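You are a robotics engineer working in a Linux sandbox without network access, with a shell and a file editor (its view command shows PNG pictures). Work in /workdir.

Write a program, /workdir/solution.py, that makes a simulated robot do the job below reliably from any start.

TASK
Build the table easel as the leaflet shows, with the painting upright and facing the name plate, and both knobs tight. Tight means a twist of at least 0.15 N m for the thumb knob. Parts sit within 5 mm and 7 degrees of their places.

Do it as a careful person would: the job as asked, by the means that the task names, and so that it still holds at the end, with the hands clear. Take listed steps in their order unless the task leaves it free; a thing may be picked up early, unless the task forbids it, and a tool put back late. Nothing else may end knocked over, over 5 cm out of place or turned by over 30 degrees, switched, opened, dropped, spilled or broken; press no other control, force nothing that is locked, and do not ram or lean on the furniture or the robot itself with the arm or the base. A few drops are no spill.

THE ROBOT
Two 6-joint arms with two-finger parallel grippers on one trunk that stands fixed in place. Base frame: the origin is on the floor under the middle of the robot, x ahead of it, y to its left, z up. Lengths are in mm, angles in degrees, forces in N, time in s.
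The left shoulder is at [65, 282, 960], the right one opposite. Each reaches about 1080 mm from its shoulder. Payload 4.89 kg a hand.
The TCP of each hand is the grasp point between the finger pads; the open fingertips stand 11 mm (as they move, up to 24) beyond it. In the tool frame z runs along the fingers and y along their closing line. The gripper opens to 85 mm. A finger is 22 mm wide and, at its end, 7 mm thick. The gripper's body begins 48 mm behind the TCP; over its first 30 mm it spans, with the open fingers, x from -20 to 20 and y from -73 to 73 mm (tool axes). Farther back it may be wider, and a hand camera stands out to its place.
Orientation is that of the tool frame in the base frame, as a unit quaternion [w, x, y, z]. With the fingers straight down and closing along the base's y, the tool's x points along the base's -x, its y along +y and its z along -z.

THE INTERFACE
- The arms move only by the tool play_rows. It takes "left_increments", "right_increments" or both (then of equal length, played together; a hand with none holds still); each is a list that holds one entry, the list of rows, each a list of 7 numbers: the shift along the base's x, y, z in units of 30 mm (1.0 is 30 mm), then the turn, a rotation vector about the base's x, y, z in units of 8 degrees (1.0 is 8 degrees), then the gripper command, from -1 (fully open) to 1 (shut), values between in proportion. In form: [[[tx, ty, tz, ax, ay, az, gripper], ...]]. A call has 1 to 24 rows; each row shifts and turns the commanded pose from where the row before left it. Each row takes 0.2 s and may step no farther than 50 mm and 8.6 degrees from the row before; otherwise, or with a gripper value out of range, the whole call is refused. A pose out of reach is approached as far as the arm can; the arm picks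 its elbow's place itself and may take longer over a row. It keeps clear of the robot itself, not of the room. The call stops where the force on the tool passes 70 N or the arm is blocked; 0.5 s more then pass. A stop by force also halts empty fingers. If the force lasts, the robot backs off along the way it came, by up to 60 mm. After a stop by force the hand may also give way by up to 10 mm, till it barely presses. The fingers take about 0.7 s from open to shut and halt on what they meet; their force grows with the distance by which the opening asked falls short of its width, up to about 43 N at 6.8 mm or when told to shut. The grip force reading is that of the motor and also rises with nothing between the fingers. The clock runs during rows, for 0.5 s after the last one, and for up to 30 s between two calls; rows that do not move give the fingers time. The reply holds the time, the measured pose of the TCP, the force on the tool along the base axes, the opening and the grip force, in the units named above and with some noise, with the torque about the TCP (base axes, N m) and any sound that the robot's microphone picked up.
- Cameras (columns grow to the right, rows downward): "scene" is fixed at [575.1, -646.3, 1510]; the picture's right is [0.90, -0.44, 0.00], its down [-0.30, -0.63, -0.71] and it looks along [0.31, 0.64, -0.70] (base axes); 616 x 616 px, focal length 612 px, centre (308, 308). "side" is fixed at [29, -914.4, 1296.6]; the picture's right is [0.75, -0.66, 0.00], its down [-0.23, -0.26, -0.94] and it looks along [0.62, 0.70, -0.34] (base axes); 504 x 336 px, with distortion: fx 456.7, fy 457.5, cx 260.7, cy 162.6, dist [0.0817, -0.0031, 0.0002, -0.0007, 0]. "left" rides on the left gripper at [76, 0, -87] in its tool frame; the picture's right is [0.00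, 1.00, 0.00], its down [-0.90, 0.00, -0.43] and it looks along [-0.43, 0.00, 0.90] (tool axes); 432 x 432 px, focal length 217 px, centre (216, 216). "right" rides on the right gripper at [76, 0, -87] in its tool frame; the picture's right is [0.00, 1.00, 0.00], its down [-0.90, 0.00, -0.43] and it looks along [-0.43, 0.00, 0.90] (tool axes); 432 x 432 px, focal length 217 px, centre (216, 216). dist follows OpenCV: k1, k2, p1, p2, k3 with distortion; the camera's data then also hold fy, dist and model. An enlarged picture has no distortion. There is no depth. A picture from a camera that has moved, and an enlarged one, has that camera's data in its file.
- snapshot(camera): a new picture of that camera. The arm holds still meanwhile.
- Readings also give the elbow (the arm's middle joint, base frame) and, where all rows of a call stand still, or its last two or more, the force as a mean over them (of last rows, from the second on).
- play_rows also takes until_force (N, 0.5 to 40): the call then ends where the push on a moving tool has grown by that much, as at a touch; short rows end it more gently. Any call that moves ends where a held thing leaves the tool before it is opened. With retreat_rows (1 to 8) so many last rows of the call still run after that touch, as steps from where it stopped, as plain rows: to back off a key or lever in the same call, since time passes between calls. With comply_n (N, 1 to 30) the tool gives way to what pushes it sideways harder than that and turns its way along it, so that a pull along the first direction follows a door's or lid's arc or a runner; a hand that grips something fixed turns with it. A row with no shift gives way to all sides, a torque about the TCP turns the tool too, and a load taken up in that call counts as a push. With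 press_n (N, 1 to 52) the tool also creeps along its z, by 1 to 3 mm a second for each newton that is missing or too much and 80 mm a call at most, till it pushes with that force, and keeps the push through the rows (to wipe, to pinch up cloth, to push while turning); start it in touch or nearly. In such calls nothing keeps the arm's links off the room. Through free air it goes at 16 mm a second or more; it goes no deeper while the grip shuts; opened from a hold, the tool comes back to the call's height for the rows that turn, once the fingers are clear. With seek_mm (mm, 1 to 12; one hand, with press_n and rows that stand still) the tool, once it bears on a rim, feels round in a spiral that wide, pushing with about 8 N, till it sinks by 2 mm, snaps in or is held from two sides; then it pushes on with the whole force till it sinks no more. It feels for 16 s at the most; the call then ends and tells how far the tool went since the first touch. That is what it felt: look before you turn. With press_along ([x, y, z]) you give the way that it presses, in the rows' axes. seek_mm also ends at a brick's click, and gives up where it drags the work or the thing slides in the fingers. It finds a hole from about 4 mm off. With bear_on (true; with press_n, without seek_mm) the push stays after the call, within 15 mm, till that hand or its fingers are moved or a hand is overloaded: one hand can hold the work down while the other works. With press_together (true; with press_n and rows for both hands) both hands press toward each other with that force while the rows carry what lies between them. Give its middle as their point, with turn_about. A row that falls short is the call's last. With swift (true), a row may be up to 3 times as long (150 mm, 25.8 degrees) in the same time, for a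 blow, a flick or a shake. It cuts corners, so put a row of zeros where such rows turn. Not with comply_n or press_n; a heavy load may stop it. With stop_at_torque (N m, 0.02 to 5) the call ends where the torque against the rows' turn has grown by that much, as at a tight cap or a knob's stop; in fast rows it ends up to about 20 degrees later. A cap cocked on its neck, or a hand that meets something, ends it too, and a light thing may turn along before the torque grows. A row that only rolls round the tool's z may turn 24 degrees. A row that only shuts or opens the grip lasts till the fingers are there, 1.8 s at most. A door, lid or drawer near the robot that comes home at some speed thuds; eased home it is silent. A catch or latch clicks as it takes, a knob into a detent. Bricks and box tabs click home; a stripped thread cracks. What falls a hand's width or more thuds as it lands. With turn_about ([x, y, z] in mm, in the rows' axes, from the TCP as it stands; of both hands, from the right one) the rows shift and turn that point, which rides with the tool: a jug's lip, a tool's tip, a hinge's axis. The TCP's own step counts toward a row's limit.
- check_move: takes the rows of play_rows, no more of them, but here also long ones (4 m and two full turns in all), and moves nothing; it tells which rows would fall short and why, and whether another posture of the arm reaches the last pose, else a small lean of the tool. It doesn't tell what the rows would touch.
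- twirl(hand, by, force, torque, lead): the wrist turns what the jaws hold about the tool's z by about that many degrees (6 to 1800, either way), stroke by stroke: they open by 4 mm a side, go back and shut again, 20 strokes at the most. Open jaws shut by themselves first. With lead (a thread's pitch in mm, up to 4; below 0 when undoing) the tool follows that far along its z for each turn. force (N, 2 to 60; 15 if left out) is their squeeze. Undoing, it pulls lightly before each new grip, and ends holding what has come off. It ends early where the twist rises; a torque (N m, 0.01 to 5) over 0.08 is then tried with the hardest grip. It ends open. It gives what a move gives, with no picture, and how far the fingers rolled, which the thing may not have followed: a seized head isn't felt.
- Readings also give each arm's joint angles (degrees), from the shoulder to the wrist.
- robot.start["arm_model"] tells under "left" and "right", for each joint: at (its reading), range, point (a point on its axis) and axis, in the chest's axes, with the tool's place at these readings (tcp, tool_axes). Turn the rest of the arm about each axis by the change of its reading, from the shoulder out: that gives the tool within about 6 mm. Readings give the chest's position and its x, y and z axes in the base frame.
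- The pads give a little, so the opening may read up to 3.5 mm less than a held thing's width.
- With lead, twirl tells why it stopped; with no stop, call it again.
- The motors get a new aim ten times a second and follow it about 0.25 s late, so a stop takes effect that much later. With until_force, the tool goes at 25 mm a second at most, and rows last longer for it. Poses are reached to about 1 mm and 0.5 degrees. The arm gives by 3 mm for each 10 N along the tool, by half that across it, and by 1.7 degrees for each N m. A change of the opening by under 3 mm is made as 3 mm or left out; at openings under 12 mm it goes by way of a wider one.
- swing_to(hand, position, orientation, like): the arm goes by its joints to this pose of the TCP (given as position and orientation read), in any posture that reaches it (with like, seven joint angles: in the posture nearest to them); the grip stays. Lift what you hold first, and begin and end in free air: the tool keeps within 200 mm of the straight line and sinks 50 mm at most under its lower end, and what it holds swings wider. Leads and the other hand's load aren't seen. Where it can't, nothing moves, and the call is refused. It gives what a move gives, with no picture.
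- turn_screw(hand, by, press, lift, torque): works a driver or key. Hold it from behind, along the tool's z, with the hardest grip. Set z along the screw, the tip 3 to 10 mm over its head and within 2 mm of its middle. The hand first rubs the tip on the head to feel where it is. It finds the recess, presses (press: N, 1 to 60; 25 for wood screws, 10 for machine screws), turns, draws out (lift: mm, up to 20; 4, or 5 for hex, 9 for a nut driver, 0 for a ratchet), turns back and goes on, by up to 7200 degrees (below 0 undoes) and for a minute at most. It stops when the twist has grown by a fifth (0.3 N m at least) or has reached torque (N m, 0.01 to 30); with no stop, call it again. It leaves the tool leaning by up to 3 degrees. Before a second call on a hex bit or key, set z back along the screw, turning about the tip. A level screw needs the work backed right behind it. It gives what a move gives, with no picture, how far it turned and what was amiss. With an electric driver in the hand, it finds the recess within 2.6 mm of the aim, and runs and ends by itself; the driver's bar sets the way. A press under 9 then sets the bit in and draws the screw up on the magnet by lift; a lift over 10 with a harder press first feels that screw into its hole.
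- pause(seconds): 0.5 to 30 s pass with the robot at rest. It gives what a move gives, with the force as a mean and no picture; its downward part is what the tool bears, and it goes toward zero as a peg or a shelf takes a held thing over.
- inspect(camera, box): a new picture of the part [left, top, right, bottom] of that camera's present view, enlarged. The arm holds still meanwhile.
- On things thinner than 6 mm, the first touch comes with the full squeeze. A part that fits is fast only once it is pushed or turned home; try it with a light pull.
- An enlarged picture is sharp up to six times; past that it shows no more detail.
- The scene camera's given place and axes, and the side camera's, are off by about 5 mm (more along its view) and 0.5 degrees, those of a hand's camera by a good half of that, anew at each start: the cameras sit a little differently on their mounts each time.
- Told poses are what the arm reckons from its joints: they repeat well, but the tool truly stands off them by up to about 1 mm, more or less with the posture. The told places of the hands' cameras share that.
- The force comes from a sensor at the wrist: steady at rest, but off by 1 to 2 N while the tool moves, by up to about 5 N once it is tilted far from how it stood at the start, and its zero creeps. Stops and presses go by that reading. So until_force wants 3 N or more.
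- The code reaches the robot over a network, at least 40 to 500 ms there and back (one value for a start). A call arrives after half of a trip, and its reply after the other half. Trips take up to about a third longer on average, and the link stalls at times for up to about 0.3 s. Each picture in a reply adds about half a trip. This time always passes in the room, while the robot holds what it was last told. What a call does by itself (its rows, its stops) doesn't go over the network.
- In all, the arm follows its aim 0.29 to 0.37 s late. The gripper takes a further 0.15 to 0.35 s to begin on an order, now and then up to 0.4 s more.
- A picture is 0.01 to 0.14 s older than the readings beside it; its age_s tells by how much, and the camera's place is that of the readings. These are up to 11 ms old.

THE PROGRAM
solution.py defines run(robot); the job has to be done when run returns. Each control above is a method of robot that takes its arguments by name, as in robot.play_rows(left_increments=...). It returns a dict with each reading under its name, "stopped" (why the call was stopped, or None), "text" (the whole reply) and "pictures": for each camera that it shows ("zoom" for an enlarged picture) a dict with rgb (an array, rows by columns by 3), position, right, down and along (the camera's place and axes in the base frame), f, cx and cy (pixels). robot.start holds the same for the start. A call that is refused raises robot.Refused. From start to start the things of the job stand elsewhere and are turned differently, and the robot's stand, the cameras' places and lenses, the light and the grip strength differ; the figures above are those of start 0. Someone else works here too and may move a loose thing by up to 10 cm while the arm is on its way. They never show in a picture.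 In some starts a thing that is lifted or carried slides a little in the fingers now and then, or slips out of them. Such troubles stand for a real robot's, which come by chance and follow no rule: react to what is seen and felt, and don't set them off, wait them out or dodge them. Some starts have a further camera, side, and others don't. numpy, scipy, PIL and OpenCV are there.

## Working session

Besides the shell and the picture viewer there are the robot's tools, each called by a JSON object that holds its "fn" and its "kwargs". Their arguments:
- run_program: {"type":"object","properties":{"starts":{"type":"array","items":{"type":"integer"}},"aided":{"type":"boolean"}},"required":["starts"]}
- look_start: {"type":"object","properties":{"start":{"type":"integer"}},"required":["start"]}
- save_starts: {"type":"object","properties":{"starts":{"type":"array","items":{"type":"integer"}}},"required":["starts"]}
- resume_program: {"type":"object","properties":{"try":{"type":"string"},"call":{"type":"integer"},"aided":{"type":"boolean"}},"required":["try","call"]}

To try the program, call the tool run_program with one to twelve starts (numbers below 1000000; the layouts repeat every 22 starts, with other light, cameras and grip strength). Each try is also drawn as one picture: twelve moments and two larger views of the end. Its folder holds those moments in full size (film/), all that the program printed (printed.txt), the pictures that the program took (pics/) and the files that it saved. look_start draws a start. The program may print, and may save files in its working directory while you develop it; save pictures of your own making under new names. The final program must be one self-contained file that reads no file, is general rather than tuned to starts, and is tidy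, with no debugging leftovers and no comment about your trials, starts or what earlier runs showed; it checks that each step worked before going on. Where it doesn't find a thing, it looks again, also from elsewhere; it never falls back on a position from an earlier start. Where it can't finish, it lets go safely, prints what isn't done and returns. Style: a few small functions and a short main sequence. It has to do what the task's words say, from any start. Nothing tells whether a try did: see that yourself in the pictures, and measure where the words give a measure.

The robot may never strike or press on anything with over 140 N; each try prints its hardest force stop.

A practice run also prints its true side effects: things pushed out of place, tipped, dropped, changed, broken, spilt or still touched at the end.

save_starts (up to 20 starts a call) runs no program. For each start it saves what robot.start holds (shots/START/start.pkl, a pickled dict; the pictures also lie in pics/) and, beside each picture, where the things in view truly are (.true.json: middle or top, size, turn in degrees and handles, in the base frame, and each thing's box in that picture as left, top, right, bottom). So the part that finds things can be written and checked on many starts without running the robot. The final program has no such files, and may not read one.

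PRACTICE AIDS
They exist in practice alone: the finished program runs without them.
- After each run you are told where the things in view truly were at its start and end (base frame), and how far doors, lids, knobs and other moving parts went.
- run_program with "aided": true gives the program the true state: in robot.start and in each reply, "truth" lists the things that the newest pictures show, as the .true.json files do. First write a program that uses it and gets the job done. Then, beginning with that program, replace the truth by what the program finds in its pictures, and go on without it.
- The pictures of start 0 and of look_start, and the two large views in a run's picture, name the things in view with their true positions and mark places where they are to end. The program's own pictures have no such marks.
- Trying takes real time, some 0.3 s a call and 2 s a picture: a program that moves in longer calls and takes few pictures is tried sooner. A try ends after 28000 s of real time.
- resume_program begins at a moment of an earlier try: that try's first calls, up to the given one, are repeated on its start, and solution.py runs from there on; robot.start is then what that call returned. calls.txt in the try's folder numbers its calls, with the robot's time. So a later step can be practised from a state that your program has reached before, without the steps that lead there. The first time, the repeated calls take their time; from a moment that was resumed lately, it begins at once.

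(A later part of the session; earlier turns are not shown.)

{"fn": "run_program", "kwargs": {"starts": [150,151,152,153,154,155,156,157,158,159,160,161], "aided": false}}

```text
start 150: the program ran to its end; ended at 2032 s after 814 calls; force stops 0; side effects: none; picture: runs/034_start150/film.png
truly, at the start (base frame, mm): easel base middle [808.0, 30.0, 755.0], turned -3.0 degrees; easel post middle [801.0, 268.0, 839.0], turned -95.0 degrees; collar middle [721.0, 350.0, 750.0], turned 96.0 degrees; easel post middle [792.0, 158.0, 839.0], turned -95.0 degrees; collar middle [904.0, 131.0, 750.0], turned -24.0 degrees; easel ledge middle [625.0, -27.0, 749.0], turned -90.0 degrees; panel painting middle [907.0, -234.0, 791.0], turned -68.0 degrees; clamp bar middle [1058.0, 183.0, 748.0], turned 81.0 degrees; top rail middle [626.0, -311.0, 746.0], turned -98.0 degrees; sun crest middle [797.0, 213.0, 787.0], turned -95.0 degrees; stamped name plate middle [842.0, -260.0, 765.0], turned -68.0 degrees; thumb knob middle [740.0, -177.0, 750.0], turned -53.0 degrees; thumb knob middle [733.0, -354.0, 750.0], turned 74.0 degrees; post block middle [797.0, 213.0, 753.0], turned -95.0 degrees
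truly, at the end (base frame, mm): easel base middle [779.0, -19.0, 755.0], turned -63.0 degrees; easel post middle [825.0, -94.0, 839.0], turned -154.0 degrees; collar middle [826.0, -95.0, 780.0], turned 117.0 degrees; easel post middle [745.0, 62.0, 839.0], turned -65.0 degrees; collar middle [745.0, 62.0, 780.0], turned -63.0 degrees; easel ledge middle [785.0, -16.0, 799.0], turned 117.0 degrees; panel painting middle [786.0, -17.0, 841.0], turned -62.0 degrees; clamp bar middle [785.0, -16.0, 885.0], turned 117.0 degrees; top rail middle [784.0, -16.0, 918.0], turned 117.0 degrees; sun crest middle [797.0, 213.0, 787.0], turned -95.0 degrees; stamped name plate middle [842.0, -260.0, 765.0], turned -68.0 degrees; thumb knob middle [825.0, -94.0, 934.0], turned -141.0 degrees; thumb knob middle [744.0, -4.0, 780.0], turned 132.0 degrees
Trying again: the knob did not screw on.
Trying again: the knob 2 did not stay where it was put.
Trying again: the knob is not where it was.
Trying again: the knob is not where it was.
Trying again: the knob is not where it was.
Trying again: the knob is not where it was.
Not done: knob 2, crest, plate (the same step went wrong six times).

start 151: the program ran to its end; ended at 1138 s after 403 calls; force stops 0; side effects: none; picture: runs/034_start151/film.png
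truly, at the start (base frame, mm): easel base middle [857.0, -40.0, 755.0], turned -5.0 degrees; easel post middle [908.0, 278.0, 839.0], turned -96.0 degrees; collar middle [757.0, 232.0, 750.0], turned -120.0 degrees; easel post middle [896.0, 169.0, 839.0], turned -96.0 degrees; collar middle [822.0, 249.0, 750.0], turned 72.0 degrees; easel ledge middle [675.0, -53.0, 749.0], turned -89.0 degrees; panel painting middle [937.0, -348.0, 791.0], turned -106.0 degrees; clamp bar middle [662.0, 186.0, 748.0], turned 115.0 degrees; top rail middle [662.0, -355.0, 746.0], turned -108.0 degrees; sun crest middle [902.0, 224.0, 787.0], turned -96.0 degrees; stamped name plate middle [870.0, -329.0, 765.0], turned -106.0 degrees; thumb knob middle [871.0, -555.0, 750.0], turned 173.0 degrees; thumb knob middle [779.0, -180.0, 750.0], turned -66.0 degrees; panel block middle [903.0, -339.0, 749.0], turned -106.0 degrees; post block middle [902.0, 224.0, 753.0], turned -96.0 degrees
truly, at the end (base frame, mm): easel base middle [782.0, -19.0, 755.0], turned -64.0 degrees; easel post middle [827.0, -95.0, 839.0], turned -156.0 degrees; collar middle [826.0, -95.0, 780.0], turned -155.0 degrees; easel post middle [750.0, 64.0, 839.0], turned -67.0 degrees; collar middle [750.0, 64.0, 780.0], turned 116.0 degrees; easel ledge middle [788.0, -16.0, 799.0], turned 116.0 degrees; panel painting middle [789.0, -16.0, 841.0], turned -64.0 degrees; clamp bar middle [788.0, -16.0, 885.0], turned 116.0 degrees; top rail middle [788.0, -15.0, 918.0], turned 116.0 degrees; sun crest middle [788.0, -16.0, 945.0], turned 117.0 degrees; stamped name plate middle [749.0, -34.0, 777.0], turned -64.0 degrees; thumb knob middle [750.0, 64.0, 934.0], turned -82.0 degrees; thumb knob middle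 [827.0, -95.0, 934.0], turned 150.0 degrees
Trying again: the ledge is not where it was.
Trying again: the crest is not in its seat.
The easel is built.

start 152: the program ran to its end; ended at 1345 s after 546 calls; force stops 0; side effects: none; picture: runs/034_start152/film.png
truly, at the start (base frame, mm): easel base middle [878.0, 10.0, 755.0], turned 91.0 degrees; easel post middle [874.0, 334.0, 839.0], turned -76.0 degrees; collar middle [1016.0, 82.0, 750.0], turned 155.0 degrees; easel post middle [900.0, 227.0, 839.0], turned -76.0 degrees; collar middle [619.0, 158.0, 750.0], turned 45.0 degrees; easel ledge middle [744.0, 26.0, 749.0], turned -83.0 degrees; panel painting middle [829.0, -260.0, 791.0], turned -62.0 degrees; clamp bar middle [761.0, 378.0, 748.0], turned 73.0 degrees; top rail middle [699.0, -504.0, 746.0], turned 65.0 degrees; sun crest middle [887.0, 280.0, 787.0], turned -76.0 degrees; stamped name plate middle [767.0, -293.0, 765.0], turned -62.0 degrees; thumb knob middle [868.0, -466.0, 750.0], turned -32.0 degrees; thumb knob middle [656.0, -214.0, 750.0], turned 119.0 degrees; post block middle [887.0, 280.0, 753.0], turned -76.0 degrees
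truly, at the end (base frame, mm): easel base middle [739.0, -19.0, 755.0], turned 89.0 degrees; easel post middle [733.0, 69.0, 839.0], turned -92.0 degrees; collar middle [731.0, -107.0, 780.0], turned 179.0 degrees; easel post middle [731.0, -107.0, 839.0], turned -93.0 degrees; collar middle [734.0, 69.0, 780.0], turned -1.0 degrees; easel ledge middle [732.0, -19.0, 799.0], turned -91.0 degrees; panel painting middle [732.0, -19.0, 841.0], turned 89.0 degrees; clamp bar middle [732.0, -19.0, 885.0], turned -91.0 degrees; top rail middle [732.0, -20.0, 918.0], turned 90.0 degrees; sun crest middle [733.0, -20.0, 945.0], turned -90.0 degrees; stamped name plate middle [776.0, -19.0, 777.0], turned 89.0 degrees; thumb knob middle [731.0, -107.0, 934.0], turned 15.0 degrees; thumb knob middle [733.0, 69.0, 934.0], turned 151.0 degrees
Trying again: the collar is not where it was.
Trying again: the bar does not go in.
The easel is built.

start 153: the program ran to its end; ended at 980 s after 367 calls; force stops 0; side effects: none; picture: runs/034_start153/film.png
truly, at the start (base frame, mm): easel base middle [871.0, 82.0, 755.0], turned -120.0 degrees; easel post middle [893.0, 381.0, 839.0], turned -96.0 degrees; collar middle [780.0, 308.0, 750.0], turned -154.0 degrees; easel post middle [881.0, 272.0, 839.0], turned -96.0 degrees; collar middle [797.0, 240.0, 750.0], turned 176.0 degrees; easel ledge middle [619.0, 152.0, 749.0], turned 94.0 degrees; panel painting middle [834.0, -221.0, 791.0], turned -96.0 degrees; clamp bar middle [700.0, 243.0, 748.0], turned -99.0 degrees; top rail middle [668.0, -254.0, 746.0], turned 101.0 degrees; sun crest middle [887.0, 327.0, 787.0], turned -96.0 degrees; stamped name plate middle [764.0, -214.0,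 765.0], turned -96.0 degrees; thumb knob middle [714.0, -72.0, 750.0], turned 94.0 degrees; thumb knob middle [822.0, -87.0, 750.0], turned -18.0 degrees; panel block middle [799.0, -217.0, 749.0], turned -96.0 degrees; post block middle [887.0, 327.0, 753.0], turned -96.0 degrees
truly, at the end (base frame, mm): easel base middle [721.0, 1.0, 755.0], turned -136.0 degrees; easel post middle [663.0, -66.0, 839.0], turned -137.0 degrees; collar middle [662.0, -66.0, 780.0], turned 134.0 degrees; easel post middle [788.0, 57.0, 839.0], turned -137.0 degrees; collar middle [788.0, 57.0, 780.0], turned 134.0 degrees; easel ledge middle [725.0, -4.0, 799.0], turned 44.0 degrees; panel painting middle [725.0, -4.0, 841.0], turned -136.0 degrees; clamp bar middle [725.0, -4.0, 885.0], turned -136.0 degrees; top rail middle [726.0, -3.0, 918.0], turned -135.0 degrees; sun crest middle [725.0, -3.0, 945.0], turned -136.0 degrees; stamped name plate middle [694.0, 27.0, 777.0], turned -136.0 degrees; thumb knob middle [788.0, 57.0, 934.0], turned 114.0 degrees; thumb knob middle [663.0, -65.0, 934.0], turned -12.0 degrees
The easel is built.

start 154: the program ran to its end; ended at 1128 s after 488 calls; force stops 0; side effects: none; picture: runs/034_start154/film.png
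truly, at the start (base frame, mm): easel base middle [882.0, 116.0, 755.0], turned 172.0 degrees; easel post middle [880.0, 378.0, 839.0], turned -78.0 degrees; collar middle [870.0, 474.0, 750.0], turned -88.0 degrees; easel post middle [903.0, 271.0, 839.0], turned -78.0 degrees; collar middle [1027.0, 270.0, 750.0], turned 158.0 degrees; easel ledge middle [695.0, 127.0, 749.0], turned -77.0 degrees; panel painting middle [789.0, -150.0, 791.0], turned -114.0 degrees; clamp bar middle [676.0, 407.0, 748.0], turned 75.0 degrees; top rail middle [805.0, -345.0, 746.0], turned 9.0 degrees; sun crest middle [892.0, 325.0, 787.0], turned -78.0 degrees; stamped name plate middle [725.0, -122.0, 765.0], turned -114.0 degrees; thumb knob middle [937.0, -51.0, 750.0], turned -79.0 degrees; thumb knob middle [633.0, -197.0, 750.0], turned -1.0 degrees; panel block middle [757.0, -136.0, 749.0], turned -114.0 degrees; post block middle [892.0, 325.0, 753.0], turned -78.0 degrees
truly, at the end (base frame, mm): easel base middle [722.0, 43.0, 755.0], turned 169.0 degrees; easel post middle [807.0, 20.0, 839.0], turned -103.0 degrees; collar middle [634.0, 53.0, 780.0], turned -101.0 degrees; easel post middle [634.0, 53.0, 839.0], turned -103.0 degrees; collar middle [807.0, 20.0, 780.0], turned 79.0 degrees; easel ledge middle [721.0, 36.0, 799.0], turned 169.0 degrees; panel painting middle [722.0, 36.0, 841.0], turned 169.0 degrees; clamp bar middle [721.0, 37.0, 885.0], turned -11.0 degrees; top rail middle [722.0, 37.0, 918.0], turned -11.0 degrees; sun crest middle [722.0, 37.0, 945.0], turned -11.0 degrees; stamped name plate middle [730.0, 79.0, 777.0], turned 169.0 degrees; thumb knob middle [807.0, 20.0, 934.0], turned -150.0 degrees; thumb knob middle [635.0, 53.0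, 934.0], turned -36.0 degrees
Trying again: the fingers missed the base.
The easel is built.

start 155: the program ran to its end; ended at 933 s after 377 calls; force stops 0; side effects: none; picture: runs/034_start155/film.png
truly, at the start (base frame, mm): easel base middle [864.0, 183.0, 755.0], turned 180.0 degrees; easel post middle [876.0, 416.0, 839.0], turned -85.0 degrees; collar middle [956.0, 352.0, 750.0], turned 113.0 degrees; easel post middle [886.0, 307.0, 839.0], turned -85.0 degrees; collar middle [721.0, 305.0, 750.0], turned 60.0 degrees; easel ledge middle [696.0, 137.0, 749.0], turned -88.0 degrees; panel painting middle [894.0, -77.0, 791.0], turned -79.0 degrees; clamp bar middle [686.0, 487.0, 748.0], turned 80.0 degrees; top rail middle [632.0, 127.0, 746.0], turned 92.0 degrees; sun crest middle [881.0, 361.0, 787.0], turned -85.0 degrees; stamped name plate middle [826.0, -90.0, 765.0], turned -79.0 degrees; thumb knob middle [700.0, -38.0, 750.0], turned -98.0 degrees; thumb knob middle [884.0, -252.0, 750.0], turned -74.0 degrees; post block middle [881.0, 361.0, 753.0], turned -85.0 degrees
truly, at the end (base frame, mm): easel base middle [721.0, 140.0, 755.0], turned 134.0 degrees; easel post middle [654.0, 197.0, 839.0], turned -136.0 degrees; collar middle [777.0, 72.0, 780.0], turned -136.0 degrees; easel post middle [777.0, 72.0, 839.0], turned -138.0 degrees; collar middle [654.0, 197.0, 780.0], turned 44.0 degrees; easel ledge middle [716.0, 135.0, 799.0], turned -46.0 degrees; panel painting middle [716.0, 135.0, 841.0], turned 134.0 degrees; clamp bar middle [716.0, 135.0, 885.0], turned -46.0 degrees; top rail middle [716.0, 135.0, 918.0], turned 135.0 degrees; sun crest middle [716.0, 135.0, 945.0], turned 134.0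 degrees; stamped name plate middle [747.0, 166.0, 777.0], turned 134.0 degrees; thumb knob middle [654.0, 197.0, 934.0], turned -150.0 degrees; thumb knob middle [777.0, 72.0, 934.0], turned -149.0 degrees
The easel is built.

start 156: the program ran to its end; ended at 936 s after 354 calls; force stops 0; side effects: none; picture: runs/034_start156/film.png
truly, at the start (base frame, mm): easel base middle [846.0, 145.0, 755.0], turned -52.0 degrees; easel post middle [980.0, 458.0, 839.0], turned -104.0 degrees; collar middle [701.0, 347.0, 750.0], turned -126.0 degrees; easel post middle [954.0, 351.0, 839.0], turned -104.0 degrees; collar middle [619.0, 175.0, 750.0], turned 65.0 degrees; easel ledge middle [686.0, 170.0, 749.0], turned -95.0 degrees; panel painting middle [858.0, -151.0, 791.0], turned -116.0 degrees; clamp bar middle [810.0, 492.0, 748.0], turned 86.0 degrees; top rail middle [667.0, -135.0, 746.0], turned 107.0 degrees; sun crest middle [967.0, 404.0, 787.0], turned -104.0 degrees; stamped name plate middle [794.0, -120.0, 765.0], turned -116.0 degrees; thumb knob middle [988.0, -85.0, 750.0], turned -134.0 degrees; thumb knob middle [821.0, -312.0, 750.0], turned 45.0 degrees; post block middle [967.0, 404.0, 753.0], turned -104.0 degrees; panel block middle [826.0, -136.0, 749.0], turned -116.0 degrees
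truly, at the end (base frame, mm): easel base middle [740.0, 80.0, 755.0], turned -68.0 degrees; easel post middle [780.0, 1.0, 839.0], turned -70.0 degrees; collar middle [780.0, 1.0, 780.0], turned -158.0 degrees; easel post middle [713.0, 163.0, 839.0], turned -70.0 degrees; collar middle [713.0, 164.0, 780.0], turned 112.0 degrees; easel ledge middle [747.0, 82.0, 799.0], turned 112.0 degrees; panel painting middle [747.0, 82.0, 841.0], turned -68.0 degrees; clamp bar middle [747.0, 82.0, 885.0], turned -68.0 degrees; top rail middle [746.0, 83.0, 918.0], turned 113.0 degrees; sun crest middle [746.0, 82.0, 945.0], turned 113.0 degrees; stamped name plate middle [706.0, 66.0, 777.0], turned -68.0 degrees; thumb knob middle [713.0, 163.0, 934.0], turned -50.0 degrees; thumb knob middle [780.0, 1.0, 934.0], turned -55.0 degrees
The easel is built.

start 157: the program ran to its end; ended at 1197 s after 478 calls; force stops 0; side effects: none; picture: runs/034_start157/film.png
truly, at the start (base frame, mm): easel base middle [811.0, 48.0, 755.0], turned -77.0 degrees; easel post middle [911.0, 403.0, 839.0], turned -96.0 degrees; collar middle [713.0, 397.0, 750.0], turned -68.0 degrees; easel post middle [899.0, 294.0, 839.0], turned -96.0 degrees; collar middle [700.0, 260.0, 750.0], turned -85.0 degrees; easel ledge middle [1006.0, -1.0, 749.0], turned 100.0 degrees; panel painting middle [895.0, -189.0, 791.0], turned -90.0 degrees; clamp bar middle [825.0, 488.0, 748.0], turned 8.0 degrees; top rail middle [732.0, -206.0, 746.0], turned 110.0 degrees; sun crest middle [905.0, 348.0, 787.0], turned -96.0 degrees; stamped name plate middle [825.0, -189.0, 765.0], turned -90.0 degrees; thumb knob middle [969.0, -283.0, 750.0], turned 154.0 degrees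; thumb knob middle [683.0, -399.0, 750.0], turned 11.0 degrees; panel block middle [860.0, -189.0, 749.0], turned -90.0 degrees
truly, at the end (base frame, mm): easel base middle [742.0, 21.0, 755.0], turned -62.0 degrees; easel post middle [707.0, 102.0, 839.0], turned -65.0 degrees; collar middle [790.0, -54.0, 780.0], turned -63.0 degrees; easel post middle [790.0, -54.0, 839.0], turned -154.0 degrees; collar middle [707.0, 102.0, 780.0], turned -62.0 degrees; easel ledge middle [749.0, 24.0, 799.0], turned -62.0 degrees; panel painting middle [749.0, 23.0, 841.0], turned -62.0 degrees; clamp bar middle [749.0, 24.0, 885.0], turned -62.0 degrees; top rail middle [748.0, 24.0, 918.0], turned 118.0 degrees; sun crest middle [748.0, 24.0, 945.0], turned 118.0 degrees; stamped name plate middle [710.0, 3.0, 777.0], turned -62.0 degrees; thumb knob middle [707.0, 102.0, 934.0], turned -113.0 degrees; thumb knob middle [790.0, -54.0, 934.0], turned -83.0 degrees
Trying again: the ledge slipped in the fingers.
The easel is built.

start 158: the program ran to its end; ended at 1577 s after 776 calls; force stops 0; side effects: none; picture: runs/034_start158/film.png
truly, at the start (base frame, mm): easel base middle [916.0, 110.0, 755.0], turned 101.0 degrees; easel post middle [833.0, 411.0, 839.0], turned -75.0 degrees; collar middle [947.0, 480.0, 750.0], turned 148.0 degrees; easel post middle [861.0, 305.0, 839.0], turned -75.0 degrees; collar middle [953.0, 353.0, 750.0], turned -22.0 degrees; easel ledge middle [751.0, 100.0, 749.0], turned -107.0 degrees; panel painting middle [866.0, -118.0, 791.0], turned -62.0 degrees; clamp bar middle [692.0, 345.0, 748.0], turned 114.0 degrees; top rail middle [680.0, -212.0, 746.0], turned 98.0 degrees; sun crest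 middle [847.0, 358.0, 787.0], turned -75.0 degrees; stamped name plate middle [804.0, -151.0, 765.0], turned -62.0 degrees; thumb knob middle [988.0, -136.0, 750.0], turned -94.0 degrees; thumb knob middle [833.0, -302.0, 750.0], turned 171.0 degrees; panel block middle [835.0, -135.0, 749.0], turned -62.0 degrees
truly, at the end (base frame, mm): easel base middle [682.0, 80.0, 755.0], turned 103.0 degrees; easel post middle [695.0, -7.0, 839.0], turned -79.0 degrees; collar middle [655.0, 164.0, 780.0], turned -167.0 degrees; easel post middle [655.0, 164.0, 839.0], turned -79.0 degrees; collar middle [695.0, -7.0, 780.0], turned -77.0 degrees; easel ledge middle [675.0, 79.0, 799.0], turned 103.0 degrees; panel painting middle [676.0, 78.0, 841.0], turned 103.0 degrees; clamp bar middle [675.0, 79.0, 885.0], turned 103.0 degrees; top rail middle [675.0, 79.0, 918.0], turned 104.0 degrees; sun crest middle [676.0, 80.0, 945.0], turned -76.0 degrees; stamped name plate middle [718.0, 89.0, 777.0], turned -77.0 degrees; thumb knob middle [655.0, 164.0, 934.0], turned -2.0 degrees; thumb knob middle [695.0, -7.0, 934.0], turned -128.0 degrees
Trying again: the fingers missed the base.
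Trying again: the fingers missed the base.
Trying again: the plate does not go in.
The easel is built.

start 159: the program ran to its end; ended at 1018 s after 389 calls; force stops 0; side effects: none; picture: runs/034_start159/film.png
truly, at the start (base frame, mm): easel base middle [883.0, 46.0, 755.0], turned -62.0 degrees; easel post middle [945.0, 415.0, 839.0], turned -75.0 degrees; collar middle [629.0, 138.0, 750.0], turned 141.0 degrees; easel post middle [974.0, 309.0, 839.0], turned -75.0 degrees; collar middle [767.0, 349.0, 750.0], turned 90.0 degrees; easel ledge middle [712.0, 118.0, 749.0], turned -79.0 degrees; panel painting middle [886.0, -222.0, 791.0], turned -77.0 degrees; clamp bar middle [897.0, 225.0, 748.0], turned -175.0 degrees; top rail middle [677.0, -199.0, 746.0], turned 112.0 degrees; sun crest middle [960.0, 362.0, 787.0], turned -75.0 degrees; stamped name plate middle [818.0, -237.0, 765.0], turned -77.0 degrees; thumb knob middle [959.0, -213.0, 750.0], turned -41.0 degrees; thumb knob middle [767.0, -388.0, 750.0], turned -5.0 degrees; panel block middle [852.0, -229.0, 749.0], turned -77.0 degrees; post block middle [960.0, 362.0, 753.0], turned -75.0 degrees
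truly, at the end (base frame, mm): easel base middle [761.0, 0.0, 755.0], turned -62.0 degrees; easel post middle [726.0, 81.0, 839.0], turned -65.0 degrees; collar middle [808.0, -74.0, 780.0], turned 118.0 degrees; easel post middle [808.0, -74.0, 839.0], turned -154.0 degrees; collar middle [726.0, 81.0, 780.0], turned 118.0 degrees; easel ledge middle [767.0, 4.0, 799.0], turned -62.0 degrees; panel painting middle [767.0, 4.0, 841.0], turned -62.0 degrees; clamp bar middle [767.0, 3.0, 885.0], turned 118.0 degrees; top rail middle [767.0, 4.0, 918.0], turned 118.0 degrees; sun crest middle [767.0, 4.0, 945.0], turned -61.0 degrees; stamped name plate middle [729.0, -17.0, 777.0], turned -62.0 degrees; thumb knob middle [726.0, 81.0, 934.0], turned -133.0 degrees; thumb knob middle [808.0, -74.0, 934.0], turned -116.0 degrees
Trying again: the crest is not where it was.
The easel is built.

start 160: the program ran to its end; ended at 985 s after 378 calls; force stops 0; side effects: none; picture: runs/034_start160/film.png
truly, at the start (base frame, mm): easel base middle [864.0, -64.0, 755.0], turned -83.0 degrees; easel post middle [875.0, 229.0, 839.0], turned -98.0 degrees; collar middle [969.0, -43.0, 750.0], turned 66.0 degrees; easel post middle [860.0, 120.0, 839.0], turned -98.0 degrees; collar middle [963.0, 116.0, 750.0], turned -137.0 degrees; easel ledge middle [725.0, 23.0, 749.0], turned 76.0 degrees; panel painting middle [952.0, -378.0, 791.0], turned -86.0 degrees; clamp bar middle [774.0, 275.0, 748.0], turned -102.0 degrees; top rail middle [736.0, -295.0, 746.0], turned 43.0 degrees; sun crest middle [867.0, 175.0, 787.0], turned -98.0 degrees; stamped name plate middle [883.0, -383.0, 765.0], turned -86.0 degrees; thumb knob middle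 [682.0, -534.0, 750.0], turned -170.0 degrees; thumb knob middle [891.0, -242.0, 750.0], turned -90.0 degrees; post block middle [867.0, 175.0, 753.0], turned -98.0 degrees; panel block middle [917.0, -380.0, 749.0], turned -86.0 degrees
truly, at the end (base frame, mm): easel base middle [723.0, -20.0, 755.0], turned -81.0 degrees; easel post middle [717.0, 69.0, 839.0], turned -83.0 degrees; collar middle [717.0, 69.0, 780.0], turned 9.0 degrees; easel post middle [744.0, -106.0, 839.0], turned -83.0 degrees; collar middle [744.0, -105.0, 780.0], turned -81.0 degrees; easel ledge middle [730.0, -18.0, 799.0], turned 99.0 degrees; panel painting middle [730.0, -19.0, 841.0], turned -81.0 degrees; clamp bar middle [730.0, -18.0, 885.0], turned 99.0 degrees; top rail middle [730.0, -19.0, 918.0], turned 99.0 degrees; sun crest middle [730.0, -19.0, 945.0], turned -80.0 degrees; stamped name plate middle [686.0, -25.0, 777.0], turned -81.0 degrees; thumb knob middle [744.0, -106.0, 934.0], turned -63.0 degrees; thumb knob middle [717.0, 69.0, 934.0], turned -40.0 degrees
The easel is built.

start 161: the program ran to its end; ended at 865 s after 342 calls; force stops 0; side effects: none; picture: runs/034_start161/film.png
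truly, at the start (base frame, mm): easel base middle [907.0, 79.0, 755.0], turned -97.0 degrees; easel post middle [982.0, 405.0, 839.0], turned -117.0 degrees; collar middle [697.0, 11.0, 750.0], turned -169.0 degrees; easel post middle [931.0, 307.0, 839.0], turned -117.0 degrees; collar middle [704.0, 220.0, 750.0], turned 97.0 degrees; easel ledge middle [766.0, 158.0, 749.0], turned -91.0 degrees; panel painting middle [966.0, -211.0, 791.0], turned -116.0 degrees; clamp bar middle [700.0, 403.0, 748.0], turned 89.0 degrees; top rail middle [685.0, -197.0, 746.0], turned 126.0 degrees; sun crest middle [957.0, 356.0, 787.0], turned -117.0 degrees; stamped name plate middle [903.0, -180.0, 765.0], turned -116.0 degrees; thumb knob middle [813.0, -252.0, 750.0], turned -73.0 degrees; thumb knob middle [676.0, -415.0, 750.0], turned 129.0 degrees; panel block middle [934.0, -196.0, 749.0], turned -116.0 degrees
truly, at the end (base frame, mm): easel base middle [788.0, 43.0, 755.0], turned -72.0 degrees; easel post middle [821.0, -39.0, 839.0], turned -74.0 degrees; collar middle [821.0, -39.0, 780.0], turned -163.0 degrees; easel post middle [768.0, 128.0, 839.0], turned -75.0 degrees; collar middle [768.0, 128.0, 780.0], turned 108.0 degrees; easel ledge middle [795.0, 45.0, 799.0], turned 108.0 degrees; panel painting middle [795.0, 45.0, 841.0], turned -72.0 degrees; clamp bar middle [795.0, 45.0, 885.0], turned -72.0 degrees; top rail middle [794.0, 46.0, 918.0], turned 108.0 degrees; sun crest middle [794.0, 46.0, 945.0], turned 109.0 degrees; stamped name plate middle [752.0, 32.0, 777.0], turned -72.0 degrees; thumb knob middle [768.0, 128.0, 934.0], turned -148.0 degrees; thumb knob middle [821.0, -39.0, 934.0], turned 30.0 degrees
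The easel is built.
```

```bash
cd /workdir; md5sum solution.py sol_v1.py; ls runs/034_start158 runs/034_start158/pics | head -30; ls runs/034_start158/pics | wc -l; tail -5 runs/034_start158/calls.txt | cut -c1-200; cat runs/034_start158/printed.txt
```

```text
66763e66fa721f38855c6b6ba6a79674  solution.py
66763e66fa721f38855c6b6ba6a79674  sol_v1.py
runs/034_start158:
calls.txt
film
film.png
pics
printed.txt
solution.py

runs/034_start158/pics:
000_left.json
000_left.png
000_right.json
000_right.png
000_scene.json
000_scene.png
000_side.json
000_side.png
004_zoom.json
004_zoom.png
006_zoom.json
006_zoom.png
008_zoom.json
008_zoom.png
012_zoom.json
012_zoom.png
015_zoom.json
015_zoom.png
017_zoom.json
017_zoom.png
021_zoom.json
448
772 1567.8 s inspect
773 1573.8 s play_rows
774 1575.0 s play_rows
775 1575.9 s play_rows
776 1577.2 s play_rows
Trying again: the fingers missed the base.
Trying again: the fingers missed the base.
Trying again: the plate does not go in.
The easel is built.
```

View /workdir/runs/034_start158/film.png

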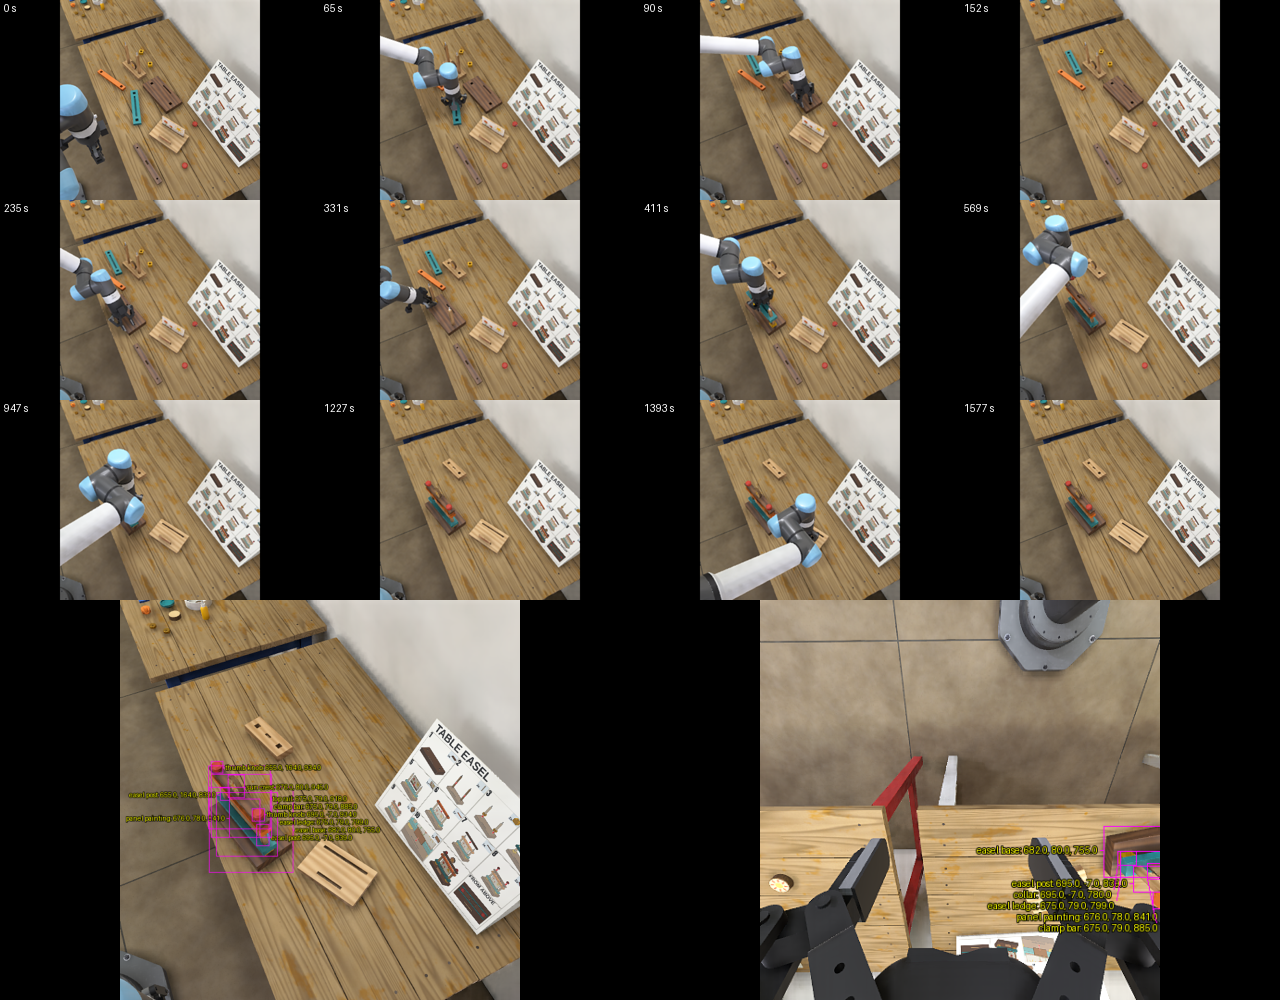

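```bash
cd /workdir; ls; md5sum solution.py sol_v1.py; ls dev; wc -l dev/[a-g]_*.py; ls runs | tail -20
```

```text
__pycache__
brief.sh
dev
dev_bak1
dev_bak2
dev_bak3
dev_bak4
dev_bak5
dev_bak6
dev_bak7
dev_bak8
dev_bak9
mont.py
pics
runs
shots
sol_v1.py
solution.py
start0
vs.py
66763e66fa721f38855c6b6ba6a79674  solution.py
66763e66fa721f38855c6b6ba6a79674  sol_v1.py
a_geometry.py
b_vision.py
build.sh
c_robot.py
d_plan.py
e_find.py
e_lost.py
ed.py
f_job.py
g_main.py
lib.py
o_calib.py
o_cr.py
o_cr2.py
o_d2.py
o_d3.py
o_d4.py
o_dbg.py
o_drop.py
o_f.py
o_f2.py
o_face.py
o_face2.py
o_feat.py
o_feat2.py
o_fing.py
o_hold.py
o_inv.py
o_knob.py
o_lens.py
o_list.py
o_m2.py
o_map.py
o_occ.py
o_plan.py
o_rack.py
o_rack2.py
o_rack3.py
o_re.py
o_refit.py
o_resid.py
o_right.py
o_s.py
o_s2.py
o_sh.py
o_shape.py
o_shape2.py
o_shape3.py
o_show.py
o_stats.py
o_stud.py
o_tab.py
t_collect.py
t_drop.py
t_force.py
t_job.py
t_log.py
t_resume.py
t_truth.py
t_x.py
tables.pkl
util.py
x0.py
  305 dev/a_geometry.py
  163 dev/b_vision.py
  202 dev/c_robot.py
  403 dev/d_plan.py
  134 dev/e_find.py
  183 dev/e_lost.py
  496 dev/f_job.py
   46 dev/g_main.py
 1932 total
033_start142
033_start143
033_start144
033_start145
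033_start146
033_start147
033_start148
033_start149
034_start150
034_start151
034_start152
034_start153
034_start154
034_start155
034_start156
034_start157
034_start158
034_start159
034_start160
034_start161
```

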